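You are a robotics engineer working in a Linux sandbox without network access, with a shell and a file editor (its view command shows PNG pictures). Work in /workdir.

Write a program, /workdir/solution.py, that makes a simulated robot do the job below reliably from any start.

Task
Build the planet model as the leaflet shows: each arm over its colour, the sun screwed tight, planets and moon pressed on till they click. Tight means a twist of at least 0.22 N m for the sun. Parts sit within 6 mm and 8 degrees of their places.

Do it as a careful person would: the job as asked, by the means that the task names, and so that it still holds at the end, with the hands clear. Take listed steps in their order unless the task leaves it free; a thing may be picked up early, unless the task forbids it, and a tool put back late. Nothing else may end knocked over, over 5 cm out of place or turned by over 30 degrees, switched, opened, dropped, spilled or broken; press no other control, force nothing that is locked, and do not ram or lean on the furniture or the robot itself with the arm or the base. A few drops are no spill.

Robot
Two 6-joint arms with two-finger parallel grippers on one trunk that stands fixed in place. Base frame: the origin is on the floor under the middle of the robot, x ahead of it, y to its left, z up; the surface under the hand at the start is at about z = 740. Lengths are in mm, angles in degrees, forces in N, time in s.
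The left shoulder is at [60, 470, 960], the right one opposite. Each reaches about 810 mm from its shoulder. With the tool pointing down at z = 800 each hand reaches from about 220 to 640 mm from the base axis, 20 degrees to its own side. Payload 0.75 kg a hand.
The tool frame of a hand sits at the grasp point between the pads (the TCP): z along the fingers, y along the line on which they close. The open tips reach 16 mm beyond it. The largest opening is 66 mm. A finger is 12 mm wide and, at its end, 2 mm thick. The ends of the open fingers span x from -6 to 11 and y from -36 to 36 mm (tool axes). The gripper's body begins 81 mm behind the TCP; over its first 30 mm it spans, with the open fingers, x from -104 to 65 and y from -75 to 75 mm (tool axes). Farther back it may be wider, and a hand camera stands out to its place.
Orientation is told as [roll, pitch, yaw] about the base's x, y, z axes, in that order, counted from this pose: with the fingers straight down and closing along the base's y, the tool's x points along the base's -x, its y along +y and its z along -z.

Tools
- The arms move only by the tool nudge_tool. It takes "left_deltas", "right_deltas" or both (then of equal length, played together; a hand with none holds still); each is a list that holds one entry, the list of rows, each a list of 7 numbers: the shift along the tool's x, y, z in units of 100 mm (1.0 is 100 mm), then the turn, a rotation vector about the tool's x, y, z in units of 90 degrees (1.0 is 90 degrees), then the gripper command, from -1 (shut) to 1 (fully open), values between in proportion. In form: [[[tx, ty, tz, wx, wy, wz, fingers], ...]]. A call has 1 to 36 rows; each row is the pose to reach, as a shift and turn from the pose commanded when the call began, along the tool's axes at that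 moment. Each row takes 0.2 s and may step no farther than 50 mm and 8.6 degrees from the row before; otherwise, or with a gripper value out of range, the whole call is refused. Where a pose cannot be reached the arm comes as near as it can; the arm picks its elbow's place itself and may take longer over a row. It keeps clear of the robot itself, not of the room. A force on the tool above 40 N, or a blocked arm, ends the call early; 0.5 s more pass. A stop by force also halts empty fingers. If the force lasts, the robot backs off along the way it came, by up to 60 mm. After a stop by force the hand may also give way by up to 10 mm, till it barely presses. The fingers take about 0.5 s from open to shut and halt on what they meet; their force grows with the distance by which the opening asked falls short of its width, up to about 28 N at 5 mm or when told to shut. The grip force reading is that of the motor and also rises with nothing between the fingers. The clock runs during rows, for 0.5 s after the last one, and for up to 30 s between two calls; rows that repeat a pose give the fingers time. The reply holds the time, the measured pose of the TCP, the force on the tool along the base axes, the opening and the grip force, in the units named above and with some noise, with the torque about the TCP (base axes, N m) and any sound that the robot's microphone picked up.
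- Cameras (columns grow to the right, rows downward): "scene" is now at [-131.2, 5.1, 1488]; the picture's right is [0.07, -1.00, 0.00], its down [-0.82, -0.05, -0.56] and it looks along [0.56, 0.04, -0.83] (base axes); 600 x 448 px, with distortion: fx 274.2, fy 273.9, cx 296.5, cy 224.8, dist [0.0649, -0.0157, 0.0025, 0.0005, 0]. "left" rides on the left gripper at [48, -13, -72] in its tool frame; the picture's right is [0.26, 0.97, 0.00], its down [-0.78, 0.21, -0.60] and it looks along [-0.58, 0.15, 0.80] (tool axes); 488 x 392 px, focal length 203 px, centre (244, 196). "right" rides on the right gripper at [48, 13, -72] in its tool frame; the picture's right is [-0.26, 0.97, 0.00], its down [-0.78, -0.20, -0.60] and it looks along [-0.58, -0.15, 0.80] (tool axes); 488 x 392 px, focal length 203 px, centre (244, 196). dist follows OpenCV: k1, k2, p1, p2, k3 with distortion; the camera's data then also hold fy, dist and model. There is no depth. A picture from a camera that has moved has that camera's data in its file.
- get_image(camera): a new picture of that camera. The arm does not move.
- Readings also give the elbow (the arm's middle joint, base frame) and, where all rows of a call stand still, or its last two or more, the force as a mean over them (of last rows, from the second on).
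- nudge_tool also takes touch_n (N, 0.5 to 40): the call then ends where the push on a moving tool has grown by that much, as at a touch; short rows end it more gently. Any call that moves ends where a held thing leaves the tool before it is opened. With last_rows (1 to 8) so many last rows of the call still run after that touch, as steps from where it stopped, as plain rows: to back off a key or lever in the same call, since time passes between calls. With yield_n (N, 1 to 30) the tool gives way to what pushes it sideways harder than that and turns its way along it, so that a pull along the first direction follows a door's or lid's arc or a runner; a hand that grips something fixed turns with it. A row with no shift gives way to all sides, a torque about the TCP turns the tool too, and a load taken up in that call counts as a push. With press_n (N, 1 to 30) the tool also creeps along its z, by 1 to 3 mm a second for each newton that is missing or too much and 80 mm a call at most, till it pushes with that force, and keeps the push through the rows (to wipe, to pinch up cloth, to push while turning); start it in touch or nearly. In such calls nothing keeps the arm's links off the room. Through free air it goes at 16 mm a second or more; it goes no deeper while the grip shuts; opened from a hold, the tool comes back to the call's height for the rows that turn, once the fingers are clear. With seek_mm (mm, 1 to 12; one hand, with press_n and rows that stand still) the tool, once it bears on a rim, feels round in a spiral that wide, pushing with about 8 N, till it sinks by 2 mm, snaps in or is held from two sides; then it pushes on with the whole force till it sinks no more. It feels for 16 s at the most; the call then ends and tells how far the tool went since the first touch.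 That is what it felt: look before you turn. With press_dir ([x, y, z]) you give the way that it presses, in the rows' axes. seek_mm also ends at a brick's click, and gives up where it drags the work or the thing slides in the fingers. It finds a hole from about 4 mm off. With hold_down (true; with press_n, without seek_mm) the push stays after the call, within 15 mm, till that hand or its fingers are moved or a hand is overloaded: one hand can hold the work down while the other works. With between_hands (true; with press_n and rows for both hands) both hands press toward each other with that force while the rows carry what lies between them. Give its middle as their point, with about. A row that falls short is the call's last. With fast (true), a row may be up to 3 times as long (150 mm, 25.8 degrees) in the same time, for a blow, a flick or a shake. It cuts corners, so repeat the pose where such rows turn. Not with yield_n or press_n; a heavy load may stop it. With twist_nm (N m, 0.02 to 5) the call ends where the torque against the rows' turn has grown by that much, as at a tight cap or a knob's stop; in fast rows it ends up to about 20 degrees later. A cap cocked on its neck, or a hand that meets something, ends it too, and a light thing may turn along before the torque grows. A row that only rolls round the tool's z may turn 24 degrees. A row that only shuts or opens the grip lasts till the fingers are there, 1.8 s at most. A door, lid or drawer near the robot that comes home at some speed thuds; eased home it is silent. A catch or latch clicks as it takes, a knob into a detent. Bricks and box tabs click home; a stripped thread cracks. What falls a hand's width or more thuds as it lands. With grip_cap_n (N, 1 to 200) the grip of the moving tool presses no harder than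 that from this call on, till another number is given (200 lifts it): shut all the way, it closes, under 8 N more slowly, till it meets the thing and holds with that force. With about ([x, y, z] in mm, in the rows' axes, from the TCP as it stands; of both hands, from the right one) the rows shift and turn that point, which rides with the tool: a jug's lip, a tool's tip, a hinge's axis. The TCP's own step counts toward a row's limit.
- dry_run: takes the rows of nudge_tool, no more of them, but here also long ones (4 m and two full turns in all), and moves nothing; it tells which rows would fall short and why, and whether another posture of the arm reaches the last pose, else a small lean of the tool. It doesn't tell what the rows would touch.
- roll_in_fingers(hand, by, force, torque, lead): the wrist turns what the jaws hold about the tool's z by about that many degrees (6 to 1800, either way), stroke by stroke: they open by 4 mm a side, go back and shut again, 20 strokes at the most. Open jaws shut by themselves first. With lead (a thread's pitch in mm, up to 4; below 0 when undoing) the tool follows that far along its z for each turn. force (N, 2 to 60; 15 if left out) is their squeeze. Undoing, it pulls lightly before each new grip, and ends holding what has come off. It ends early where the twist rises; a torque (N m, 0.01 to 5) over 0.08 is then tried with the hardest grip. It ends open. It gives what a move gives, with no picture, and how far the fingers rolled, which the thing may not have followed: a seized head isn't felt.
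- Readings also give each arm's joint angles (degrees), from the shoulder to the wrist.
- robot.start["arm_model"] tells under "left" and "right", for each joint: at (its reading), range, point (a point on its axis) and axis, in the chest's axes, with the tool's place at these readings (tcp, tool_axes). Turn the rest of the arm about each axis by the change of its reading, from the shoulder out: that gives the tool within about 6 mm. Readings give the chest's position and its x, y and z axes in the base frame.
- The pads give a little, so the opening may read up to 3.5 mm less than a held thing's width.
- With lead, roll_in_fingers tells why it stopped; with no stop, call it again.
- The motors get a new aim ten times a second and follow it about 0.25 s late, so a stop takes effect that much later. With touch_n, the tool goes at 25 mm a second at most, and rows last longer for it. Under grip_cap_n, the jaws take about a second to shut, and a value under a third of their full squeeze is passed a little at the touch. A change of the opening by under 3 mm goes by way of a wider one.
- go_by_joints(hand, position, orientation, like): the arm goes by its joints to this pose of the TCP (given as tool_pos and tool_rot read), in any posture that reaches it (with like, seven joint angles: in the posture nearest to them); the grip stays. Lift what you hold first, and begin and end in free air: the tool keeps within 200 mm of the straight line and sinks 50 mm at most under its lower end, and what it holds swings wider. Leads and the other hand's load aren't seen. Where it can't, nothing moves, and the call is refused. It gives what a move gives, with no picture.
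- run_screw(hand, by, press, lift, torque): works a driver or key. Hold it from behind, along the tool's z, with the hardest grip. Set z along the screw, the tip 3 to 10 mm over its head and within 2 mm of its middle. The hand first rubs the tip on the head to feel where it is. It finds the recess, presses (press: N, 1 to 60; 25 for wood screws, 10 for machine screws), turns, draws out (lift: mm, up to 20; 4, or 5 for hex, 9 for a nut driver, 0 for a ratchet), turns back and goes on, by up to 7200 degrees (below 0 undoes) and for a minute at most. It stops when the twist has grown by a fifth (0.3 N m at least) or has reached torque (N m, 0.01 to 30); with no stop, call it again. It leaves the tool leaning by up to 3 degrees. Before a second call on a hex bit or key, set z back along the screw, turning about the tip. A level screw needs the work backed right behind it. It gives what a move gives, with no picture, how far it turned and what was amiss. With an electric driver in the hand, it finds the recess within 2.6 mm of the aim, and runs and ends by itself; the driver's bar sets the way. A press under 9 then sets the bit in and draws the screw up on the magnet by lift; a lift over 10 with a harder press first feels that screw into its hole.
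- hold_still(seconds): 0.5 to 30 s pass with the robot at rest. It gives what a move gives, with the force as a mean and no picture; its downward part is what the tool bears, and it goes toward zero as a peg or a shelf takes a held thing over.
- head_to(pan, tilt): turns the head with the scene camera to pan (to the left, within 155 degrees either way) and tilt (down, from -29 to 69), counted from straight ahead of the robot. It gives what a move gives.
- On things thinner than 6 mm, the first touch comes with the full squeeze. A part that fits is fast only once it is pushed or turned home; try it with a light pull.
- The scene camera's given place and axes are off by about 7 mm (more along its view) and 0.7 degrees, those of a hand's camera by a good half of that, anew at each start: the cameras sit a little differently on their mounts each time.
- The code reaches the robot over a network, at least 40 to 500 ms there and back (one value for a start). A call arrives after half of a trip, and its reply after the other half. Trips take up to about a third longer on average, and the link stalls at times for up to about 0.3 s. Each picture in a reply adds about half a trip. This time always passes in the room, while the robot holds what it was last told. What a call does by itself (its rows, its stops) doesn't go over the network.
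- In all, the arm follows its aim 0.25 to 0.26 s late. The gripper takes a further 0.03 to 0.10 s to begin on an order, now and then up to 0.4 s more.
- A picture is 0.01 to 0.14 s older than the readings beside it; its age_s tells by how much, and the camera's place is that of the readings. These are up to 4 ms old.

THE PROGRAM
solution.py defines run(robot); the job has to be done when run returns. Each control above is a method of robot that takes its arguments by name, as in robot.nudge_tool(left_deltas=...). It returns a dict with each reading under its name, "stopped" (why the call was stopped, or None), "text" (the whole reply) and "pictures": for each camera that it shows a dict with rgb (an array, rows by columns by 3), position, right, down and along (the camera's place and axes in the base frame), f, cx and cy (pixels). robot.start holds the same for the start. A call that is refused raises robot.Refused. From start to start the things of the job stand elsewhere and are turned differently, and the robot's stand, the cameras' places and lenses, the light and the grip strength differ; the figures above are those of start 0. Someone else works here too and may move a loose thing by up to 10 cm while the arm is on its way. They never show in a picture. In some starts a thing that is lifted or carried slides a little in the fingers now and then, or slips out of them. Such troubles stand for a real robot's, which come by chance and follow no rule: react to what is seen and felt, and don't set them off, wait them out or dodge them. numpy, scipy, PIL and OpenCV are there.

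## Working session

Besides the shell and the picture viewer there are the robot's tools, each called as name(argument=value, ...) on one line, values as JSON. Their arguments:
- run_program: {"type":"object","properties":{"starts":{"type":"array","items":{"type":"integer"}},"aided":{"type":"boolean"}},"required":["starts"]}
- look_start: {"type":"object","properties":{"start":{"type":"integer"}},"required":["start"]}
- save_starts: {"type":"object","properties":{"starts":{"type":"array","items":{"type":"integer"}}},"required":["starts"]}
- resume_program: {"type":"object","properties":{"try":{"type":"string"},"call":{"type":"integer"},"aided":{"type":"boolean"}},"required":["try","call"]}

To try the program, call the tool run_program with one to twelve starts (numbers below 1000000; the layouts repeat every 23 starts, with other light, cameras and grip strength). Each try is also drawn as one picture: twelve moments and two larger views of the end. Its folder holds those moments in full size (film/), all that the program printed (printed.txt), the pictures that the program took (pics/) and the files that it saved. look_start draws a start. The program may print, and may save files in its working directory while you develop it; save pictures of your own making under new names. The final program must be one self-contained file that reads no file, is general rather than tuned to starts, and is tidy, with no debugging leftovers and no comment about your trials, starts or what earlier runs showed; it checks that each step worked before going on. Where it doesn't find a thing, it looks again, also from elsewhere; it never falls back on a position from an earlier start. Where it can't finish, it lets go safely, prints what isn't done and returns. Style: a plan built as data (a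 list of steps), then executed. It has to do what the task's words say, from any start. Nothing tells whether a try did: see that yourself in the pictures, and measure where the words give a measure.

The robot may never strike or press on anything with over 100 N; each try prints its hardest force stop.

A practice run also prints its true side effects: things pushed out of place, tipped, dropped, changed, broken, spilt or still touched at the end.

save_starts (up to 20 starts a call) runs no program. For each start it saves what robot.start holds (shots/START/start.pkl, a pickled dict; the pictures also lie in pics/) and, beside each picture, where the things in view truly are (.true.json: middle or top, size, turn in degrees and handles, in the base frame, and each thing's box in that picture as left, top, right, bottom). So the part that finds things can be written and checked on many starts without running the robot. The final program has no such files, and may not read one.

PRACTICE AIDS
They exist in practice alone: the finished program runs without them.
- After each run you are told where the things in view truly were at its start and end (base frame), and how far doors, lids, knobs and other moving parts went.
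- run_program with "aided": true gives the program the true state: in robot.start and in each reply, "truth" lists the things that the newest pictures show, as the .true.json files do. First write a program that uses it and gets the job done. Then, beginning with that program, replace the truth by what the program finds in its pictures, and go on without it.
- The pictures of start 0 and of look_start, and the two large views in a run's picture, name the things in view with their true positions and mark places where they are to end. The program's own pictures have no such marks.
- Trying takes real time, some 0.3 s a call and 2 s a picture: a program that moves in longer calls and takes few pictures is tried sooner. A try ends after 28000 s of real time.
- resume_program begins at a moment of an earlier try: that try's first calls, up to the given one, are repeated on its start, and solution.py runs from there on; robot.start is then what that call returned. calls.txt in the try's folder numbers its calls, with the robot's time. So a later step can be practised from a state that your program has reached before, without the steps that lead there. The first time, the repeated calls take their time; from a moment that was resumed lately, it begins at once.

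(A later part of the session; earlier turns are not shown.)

run_program(starts=[93,95,92,96,98,99,100,101], aided=true)

```text
start 93: the program ran to its end; ended at 1811 s after 1098 calls; force stops 0; side effects: none; picture: runs/033_start93/film.png
truly, at the start (base frame, mm): star dial middle [575.0, -20.0, 802.0], turned -90.0 degrees; yellow arm middle [563.0, 320.0, 799.0], turned 0.0 degrees; orange arm middle [420.0, 330.0, 785.0], turned 68.0 degrees; red arm middle [394.0, 124.0, 785.0], turned -10.0 degrees; blue arm middle [346.0, -96.0, 780.0], turned -16.0 degrees; green arm middle [774.0, 267.0, 772.0], turned -89.0 degrees; grey arm middle [547.0, 264.0, 774.0], turned 143.0 degrees; planet ring middle [570.0, -300.0, 757.0], turned -90.0 degrees; brass collar middle [348.0, 212.0, 747.0], turned 151.0 degrees; yellow planet middle [532.0, -223.0, 767.0], turned 154.0 degrees; orange planet middle [716.0, -146.0, 764.0], turned -17.0 degrees; red planet middle [505.0, -154.0, 752.0], turned -54.0 degrees; blue planet middle [664.0, -154.0, 754.0], turned 101.0 degrees; white moon middle [660.0, -336.0, 756.0], turned -129.0 degrees; green planet middle [463.0, -185.0, 760.0], turned -3.0 degrees; grey planet middle [388.0, -469.0, 751.0], turned -84.0 degrees
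truly, at the end (base frame, mm): star dial middle [335.0, -9.0, 802.0], turned -89.0 degrees; yellow arm middle [403.0, -46.0, 821.0], turned -29.0 degrees; orange arm middle [280.0, 22.0, 825.0], turned 151.0 degrees; red arm middle [378.0, 17.0, 837.0], turned 31.0 degrees; blue arm middle [289.0, -36.0, 844.0], turned -150.0 degrees; green arm middle [335.0, -39.0, 848.0], turned -90.0 degrees; grey arm middle [335.0, 14.0, 855.0], turned 90.0 degrees; planet ring middle [475.0, -87.0, 894.0], turned -76.0 degrees; brass collar middle [336.0, -9.0, 847.0], turned 94.0 degrees; yellow planet middle [475.0, -86.0, 888.0], turned -175.0 degrees; orange planet middle [221.0, 54.0, 888.0], turned 103.0 degrees; red planet middle [426.0, 45.0, 888.0], turned -53.0 degrees; blue planet middle [263.0, -52.0, 888.0], turned 116.0 degrees; white moon middle [239.0, -65.0, 888.0], turned -114.0 degrees; green planet middle [336.0, -75.0, 888.0], turned 12.0 degrees; grey planet middle [336.0, 41.0, 887.0], turned 60.0 degrees
While trying to put on the green arm: no hold serves to fit the green arm.
While trying to put on the green arm: no hold serves to fit the green arm.
The planet model is built.

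start 95: the program ran to its end; ended at 2445 s after 1350 calls; force stops 0; side effects: none; picture: runs/033_start95/film.png
truly, at the start (base frame, mm): star dial middle [450.0, 23.0, 802.0], turned 69.0 degrees; yellow arm middle [513.0, 370.0, 799.0], turned 0.0 degrees; orange arm middle [323.0, 332.0, 785.0], turned -56.0 degrees; red arm middle [486.0, 330.0, 791.0], turned 0.0 degrees; blue arm middle [531.0, 198.0, 786.0], turned -174.0 degrees; green arm middle [376.0, 517.0, 772.0], turned 83.0 degrees; grey arm middle [694.0, 310.0, 768.0], turned 52.0 degrees; planet ring middle [520.0, -250.0, 757.0], turned -90.0 degrees; brass collar middle [678.0, 193.0, 747.0], turned 102.0 degrees; yellow planet middle [340.0, -218.0, 761.0], turned -80.0 degrees; orange planet middle [642.0, 5.0, 758.0], turned -61.0 degrees; red planet middle [612.0, -186.0, 758.0], turned -111.0 degrees; blue planet middle [607.0, -234.0, 760.0], turned 74.0 degrees; green planet middle [458.0, -232.0, 760.0], turned -93.0 degrees; grey planet middle [575.0, -392.0, 747.0], turned -34.0 degrees; sun middle [475.0, -390.0, 773.0], turned 149.0 degrees
truly, at the end (base frame, mm): star dial middle [328.0, -3.0, 802.0], turned 69.0 degrees; yellow arm middle [280.0, 57.0, 821.0], turned 129.0 degrees; orange arm middle [368.0, -52.0, 825.0], turned -51.0 degrees; red arm middle [278.0, -11.0, 837.0], turned -171.0 degrees; blue arm middle [381.0, 4.0, 844.0], turned 8.0 degrees; green arm middle [340.0, 25.0, 848.0], turned 68.0 degrees; grey arm middle [319.0, -24.0, 855.0], turned -112.0 degrees; planet ring middle [520.0, -250.0, 757.0], turned -90.0 degrees; brass collar middle [328.0, -3.0, 847.0], turned 109.0 degrees; yellow planet middle [228.0,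 121.0, 888.0], turned 33.0 degrees; orange planet middle [425.0, 124.0, 763.0], turned -80.0 degrees; red planet middle [612.0, -186.0, 758.0], turned -111.0 degrees; blue planet middle [412.0, 9.0, 888.0], turned 52.0 degrees; green planet middle [353.0, 58.0, 888.0], turned -116.0 degrees; grey planet middle [309.0, -50.0, 887.0], turned 22.0 degrees; sun middle [328.0, -3.0, 887.0], turned -52.0 degrees
While trying to press on the orange planet: no hold serves to fit the orange planet.
While trying to press on the orange planet: no hold serves to fit the orange planet.
While trying to press on the orange planet: no hold serves to fit the orange planet.
While trying to press on the orange planet: no hold serves to fit the orange planet.
Not done: press on the orange planet; press on the red planet; lay the ring on the yellow planet; see that the green planet is still on; see that the grey planet is still on; see that the white moon is still on; see that the blue planet is still on; see that the orange planet is still on; see that the red planet is still on; see that the ring is still on.

start 92: the program ran to its end; ended at 1530 s after 941 calls; force stops 0; side effects: none; picture: runs/033_start92/film.png
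truly, at the start (base frame, mm): star dial middle [527.0, 41.0, 802.0], turned -85.0 degrees; yellow arm middle [527.0, 367.0, 799.0], turned 1.0 degrees; orange arm middle [501.0, 266.0, 791.0], turned 97.0 degrees; red arm middle [616.0, 251.0, 791.0], turned 90.0 degrees; blue arm middle [320.0, 214.0, 780.0], turned -50.0 degrees; green arm middle [480.0, 406.0, 778.0], turned 1.0 degrees; grey arm middle [381.0, 97.0, 768.0], turned 92.0 degrees; planet ring middle [520.0, -250.0, 757.0], turned -90.0 degrees; brass collar middle [370.0, 452.0, 747.0], turned 51.0 degrees; yellow planet middle [381.0, -198.0, 761.0], turned -169.0 degrees; orange planet middle [379.0, -324.0, 764.0], turned -66.0 degrees; red planet middle [567.0, -171.0, 758.0], turned 145.0 degrees; blue planet middle [374.0, -119.0, 754.0], turned -28.0 degrees; white moon middle [569.0, -223.0, 756.0], turned 166.0 degrees; green planet middle [593.0, -346.0, 760.0], turned 19.0 degrees; grey planet middle [333.0, -90.0, 751.0], turned -16.0 degrees
truly, at the end (base frame, mm): star dial middle [327.0, 7.0, 802.0], turned -85.0 degrees; yellow arm middle [398.0, -25.0, 821.0], turned -24.0 degrees; orange arm middle [270.0, 33.0, 825.0], turned 156.0 degrees; red arm middle [368.0, 37.0, 837.0], turned 36.0 degrees; blue arm middle [284.0, -23.0, 844.0], turned -145.0 degrees; green arm middle [330.0, -23.0, 848.0], turned -85.0 degrees; grey arm middle [326.0, 30.0, 855.0], turned 95.0 degrees; planet ring middle [472.0, -59.0, 894.0], turned -106.0 degrees; brass collar middle [328.0, 7.0, 847.0], turned -2.0 degrees; yellow planet middle [473.0, -59.0, 888.0], turned -119.0 degrees; orange planet middle [209.0, 61.0, 888.0], turned -105.0 degrees; red planet middle [413.0, 70.0, 888.0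], turned -150.0 degrees; blue planet middle [258.0, -41.0, 888.0], turned -69.0 degrees; white moon middle [236.0, -57.0, 888.0], turned -159.0 degrees; green planet middle [333.0, -59.0, 888.0], turned 9.0 degrees; grey planet middle [324.0, 57.0, 887.0], turned 63.0 degrees
While trying to press on the orange planet: the orange planet could not be picked up.
While trying to press on the orange planet: the orange planet could not be picked up.
The planet model is built.

start 96: the program ran to its end; ended at 1668 s after 759 calls; force stops 0; side effects: none; picture: runs/033_start96/film.png
truly, at the start (base frame, mm): star dial middle [508.0, 33.0, 802.0], turned -89.0 degrees; yellow arm middle [513.0, 370.0, 799.0], turned 0.0 degrees; orange arm middle [498.0, 250.0, 791.0], turned 0.0 degrees; red arm middle [486.0, 330.0, 791.0], turned 0.0 degrees; blue arm middle [488.0, 210.0, 786.0], turned 0.0 degrees; green arm middle [371.0, 425.0, 772.0], turned 100.0 degrees; grey arm middle [346.0, 179.0, 768.0], turned 107.0 degrees; planet ring middle [520.0, -250.0, 757.0], turned -90.0 degrees; brass collar middle [716.0, 449.0, 747.0], turned -175.0 degrees; yellow planet middle [345.0, -131.0, 761.0], turned 143.0 degrees; orange planet middle [342.0, -289.0, 764.0], turned 145.0 degrees; red planet middle [338.0, 91.0, 752.0], turned -62.0 degrees; blue planet middle [653.0, 110.0, 754.0], turned 62.0 degrees; green planet middle [510.0, -98.0, 754.0], turned -152.0 degrees; grey planet middle [333.0, -217.0, 751.0], turned 129.0 degrees; sun middle [427.0, -355.0, 779.0], turned -34.0 degrees
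truly, at the end (base frame, mm): star dial middle [321.0, 8.0, 802.0], turned -89.0 degrees; yellow arm middle [389.0, -29.0, 821.0], turned -29.0 degrees; orange arm middle [266.0, 38.0, 825.0], turned 151.0 degrees; red arm middle [365.0, 35.0, 837.0], turned 31.0 degrees; blue arm middle [276.0, -19.0, 844.0], turned -149.0 degrees; green arm middle [321.0, -22.0, 848.0], turned -90.0 degrees; grey arm middle [321.0, 31.0, 855.0], turned 90.0 degrees; planet ring middle [462.0, -68.0, 894.0], turned -77.0 degrees; brass collar middle [321.0, 8.0, 847.0], turned 96.0 degrees; yellow planet middle [461.0, -69.0, 888.0], turned 113.0 degrees; orange planet middle [207.0, 71.0, 888.0], turned -169.0 degrees; red planet middle [412.0, 64.0, 888.0], turned -17.0 degrees; blue planet middle [249.0, -35.0, 888.0], turned -27.0 degrees; white moon middle [226.0, -49.0, 888.0], turned 13.0 degrees; green planet middle [321.0, -58.0, 888.0], turned 178.0 degrees; grey planet middle [321.0, 58.0, 887.0], turned 100.0 degrees
The planet model is built.

start 98: the program ran to its end; ended at 1922 s after 1182 calls; force stops 0; side effects: none; picture: runs/033_start98/film.png
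truly, at the start (base frame, mm): star dial middle [525.0, 30.0, 802.0], turned -90.0 degrees; yellow arm middle [516.0, 372.0, 799.0], turned 0.0 degrees; orange arm middle [518.0, 229.0, 791.0], turned 18.0 degrees; red arm middle [489.0, 332.0, 791.0], turned 0.0 degrees; blue arm middle [390.0, 147.0, 780.0], turned -85.0 degrees; green arm middle [469.0, 412.0, 778.0], turned 0.0 degrees; grey arm middle [250.0, 260.0, 768.0], turned 67.0 degrees; planet ring middle [520.0, -250.0, 757.0], turned -90.0 degrees; brass collar middle [705.0, 361.0, 747.0], turned 123.0 degrees; yellow planet middle [433.0, -403.0, 761.0], turned 23.0 degrees; orange planet middle [377.0, -123.0, 759.0], turned -128.0 degrees; red planet middle [330.0, -282.0, 752.0], turned -168.0 degrees; blue planet middle [346.0, -81.0, 754.0], turned -159.0 degrees; white moon middle [476.0, -186.0, 756.0], turned 98.0 degrees; green planet middle [460.0, -227.0, 760.0], turned -115.0 degrees; grey planet middle [594.0, -199.0, 757.0], turned 100.0 degrees
truly, at the end (base frame, mm): star dial middle [321.0, 8.0, 802.0], turned -90.0 degrees; yellow arm middle [388.0, -30.0, 821.0], turned -30.0 degrees; orange arm middle [267.0, 39.0, 825.0], turned 150.0 degrees; red arm middle [365.0, 33.0, 837.0], turned 30.0 degrees; blue arm middle [275.0, -18.0, 844.0], turned -151.0 degrees; green arm middle [321.0, -22.0, 848.0], turned -91.0 degrees; grey arm middle [322.0, 31.0, 855.0], turned 89.0 degrees; planet ring middle [460.0, -71.0, 894.0], turned -21.0 degrees; brass collar middle [321.0, 8.0, 847.0], turned 46.0 degrees; yellow planet middle [460.0, -71.0, 888.0], turned 8.0 degrees; orange planet middle [208.0, 73.0, 888.0], turned -97.0 degrees; red planet middle [413.0, 62.0, 888.0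], turned -48.0 degrees; blue planet middle [248.0, -33.0, 888.0], turned 126.0 degrees; white moon middle [225.0, -47.0, 888.0], turned -172.0 degrees; green planet middle [320.0, -58.0, 888.0], turned 180.0 degrees; grey planet middle [322.0, 58.0, 887.0], turned 100.0 degrees
While trying to screw the sun tight: the right arm stopped early (stopped in row 6 (right hand): the held thing left the tool; the commanded pose is now the measured one).
While trying to press on the orange planet: no hold serves to fit the orange planet.
The planet model is built.

start 99: the program ran to its end; ended at 1476 s after 762 calls; force stops 0; side effects: none; picture: runs/033_start99/film.png
truly, at the start (base frame, mm): star dial middle [525.0, -70.0, 802.0], turned -90.0 degrees; yellow arm middle [513.0, 270.0, 799.0], turned 0.0 degrees; orange arm middle [498.0, 150.0, 791.0], turned 0.0 degrees; red arm middle [388.0, 385.0, 785.0], turned -121.0 degrees; blue arm middle [381.0, 78.0, 780.0], turned -20.0 degrees; green arm middle [231.0, 141.0, 772.0], turned -132.0 degrees; grey arm middle [458.0, 190.0, 774.0], turned 0.0 degrees; planet ring middle [520.0, -350.0, 757.0], turned -90.0 degrees; brass collar middle [583.0, 98.0, 753.0], turned -38.0 degrees; yellow planet middle [639.0, -203.0, 761.0], turned 180.0 degrees; orange planet middle [372.0, -53.0, 764.0], turned 76.0 degrees; red planet middle [485.0, -268.0, 758.0], turned -15.0 degrees; blue planet middle [327.0, -199.0, 754.0], turned -128.0 degrees; white moon middle [335.0, -469.0, 750.0], turned 76.0 degrees; green planet middle [459.0, -369.0, 760.0], turned -113.0 degrees; grey planet middle [622.0, -353.0, 757.0], turned 29.0 degrees
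truly, at the end (base frame, mm): star dial middle [322.0, -21.0, 802.0], turned -90.0 degrees; yellow arm middle [389.0, -60.0, 821.0], turned -30.0 degrees; orange arm middle [268.0, 11.0, 825.0], turned 150.0 degrees; red arm middle [366.0, 4.0, 837.0], turned 30.0 degrees; blue arm middle [276.0, -46.0, 844.0], turned -152.0 degrees; green arm middle [321.0, -51.0, 848.0], turned -92.0 degrees; grey arm middle [323.0, 2.0, 855.0], turned 88.0 degrees; planet ring middle [460.0, -101.0, 894.0], turned -91.0 degrees; brass collar middle [323.0, -20.0, 847.0], turned -72.0 degrees; yellow planet middle [460.0, -102.0, 888.0], turned 176.0 degrees; orange planet middle [210.0, 46.0, 888.0], turned 133.0 degrees; red planet middle [414.0, 32.0, 888.0], turned 59.0 degrees; blue planet middle [248.0, -60.0, 888.0], turned -146.0 degrees; white moon middle [224.0, -73.0, 888.0], turned 149.0 degrees; green planet middle [320.0, -86.0, 888.0], turned -25.0 degrees; grey planet middle [324.0, 29.0, 887.0], turned 132.0 degrees
The planet model is built.

start 100: the program ran to its end; ended at 1339 s after 753 calls; force stops 0; side effects: none; picture: runs/033_start100/film.png
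truly, at the start (base frame, mm): star dial middle [547.0, -69.0, 802.0], turned -78.0 degrees; yellow arm middle [513.0, 270.0, 799.0], turned 0.0 degrees; orange arm middle [498.0, 150.0, 791.0], turned 0.0 degrees; red arm middle [486.0, 230.0, 791.0], turned 0.0 degrees; blue arm middle [358.0, 54.0, 780.0], turned 71.0 degrees; green arm middle [428.0, 383.0, 772.0], turned 165.0 degrees; grey arm middle [323.0, -74.0, 768.0], turned -133.0 degrees; planet ring middle [520.0, -350.0, 757.0], turned -90.0 degrees; brass collar middle [687.0, 150.0, 747.0], turned -113.0 degrees; yellow planet middle [382.0, -359.0, 761.0], turned -27.0 degrees; orange planet middle [513.0, -446.0, 770.0], turned 116.0 degrees; red planet middle [614.0, -276.0, 758.0], turned 173.0 degrees; blue planet middle [691.0, -187.0, 754.0], turned 93.0 degrees; white moon middle [654.0, -296.0, 750.0], turned 156.0 degrees; green planet middle [311.0, -237.0, 754.0], turned -128.0 degrees; grey planet middle [371.0, -180.0, 751.0], turned 129.0 degrees
truly, at the end (base frame, mm): star dial middle [331.0, -17.0, 802.0], turned -78.0 degrees; yellow arm middle [405.0, -40.0, 821.0], turned -17.0 degrees; orange arm middle [271.0, 1.0, 825.0], turned 163.0 degrees; red arm middle [368.0, 17.0, 837.0], turned 43.0 degrees; blue arm middle [292.0, -53.0, 844.0], turned -138.0 degrees; green arm middle [337.0, -47.0, 848.0], turned -78.0 degrees; grey arm middle [327.0, 5.0, 855.0], turned 101.0 degrees; planet ring middle [483.0, -65.0, 894.0], turned -107.0 degrees; brass collar middle [331.0, -17.0, 847.0], turned -88.0 degrees; yellow planet middle [484.0, -65.0, 888.0], turned 46.0 degrees; orange planet middle [207.0, 21.0, 888.0], turned 112.0 degrees; red planet middle [409.0, 54.0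, 888.0], turned -131.0 degrees; blue planet middle [269.0, -74.0, 888.0], turned 134.0 degrees; white moon middle [248.0, -92.0, 888.0], turned -118.0 degrees; green planet middle [344.0, -82.0, 888.0], turned -101.0 degrees; grey planet middle [321.0, 32.0, 887.0], turned 155.0 degrees
The planet model is built.

start 101: the program ran to its end; ended at 2025 s after 939 calls; force stops 0; side effects: none; picture: runs/033_start101/film.png
truly, at the start (base frame, mm): star dial middle [535.0, 11.0, 802.0], turned -77.0 degrees; yellow arm middle [513.0, 370.0, 799.0], turned 0.0 degrees; orange arm middle [498.0, 250.0, 791.0], turned 0.0 degrees; red arm middle [352.0, 289.0, 785.0], turned 135.0 degrees; blue arm middle [696.0, 365.0, 780.0], turned 74.0 degrees; green arm middle [385.0, 524.0, 772.0], turned 94.0 degrees; grey arm middle [575.0, 199.0, 774.0], turned -5.0 degrees; planet ring middle [520.0, -250.0, 757.0], turned -90.0 degrees; brass collar middle [529.0, 416.0, 753.0], turned -134.0 degrees; yellow planet middle [351.0, -149.0, 761.0], turned -169.0 degrees; orange planet middle [372.0, -53.0, 764.0], turned -133.0 degrees; red planet middle [614.0, -172.0, 758.0], turned -27.0 degrees; blue planet middle [362.0, 93.0, 754.0], turned 127.0 degrees; green planet middle [456.0, -171.0, 760.0], turned -171.0 degrees; grey planet middle [434.0, -213.0, 757.0], turned -24.0 degrees; sun middle [311.0, -266.0, 773.0], turned 176.0 degrees
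truly, at the end (base frame, mm): star dial middle [329.0, -7.0, 802.0], turned -76.0 degrees; yellow arm middle [404.0, -28.0, 821.0], turned -16.0 degrees; orange arm middle [269.0, 10.0, 825.0], turned 164.0 degrees; red arm middle [365.0, 29.0, 837.0], turned 45.0 degrees; blue arm middle [291.0, -44.0, 844.0], turned -136.0 degrees; green arm middle [336.0, -37.0, 848.0], turned -77.0 degrees; grey arm middle [324.0, 15.0, 855.0], turned 103.0 degrees; planet ring middle [525.0, -94.0, 747.0], turned -21.0 degrees; brass collar middle [330.0, -7.0, 847.0], turned -116.0 degrees; yellow planet middle [483.0, -51.0, 888.0], turned -171.0 degrees; orange planet middle [204.0, 28.0, 888.0], turned -91.0 degrees; red planet middle [404.0, 68.0, 888.0], turned 16.0 degrees; blue planet middle [268.0, -65.0, 888.0], turned 51.0 degrees; white moon middle [249.0, -84.0, 888.0], turned 130.0 degrees; green planet middle [345.0, -71.0, 888.0], turned -143.0 degrees; grey planet middle [318.0, 42.0, 887.0], turned -26.0 degrees
While trying to lay the ring on the yellow planet: the planet ring is not in its place.
While trying to lay the ring on the yellow planet: no hold serves to fit the planet ring.
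While trying to lay the ring on the yellow planet: no hold serves to fit the planet ring.
While trying to lay the ring on the yellow planet: no hold serves to fit the planet ring.
Not done: lay the ring on the yellow planet; see that the green planet is still on; see that the grey planet is still on; see that the white moon is still on; see that the blue planet is still on; see that the orange planet is still on; see that the red planet is still on; see that the ring is still on.
```

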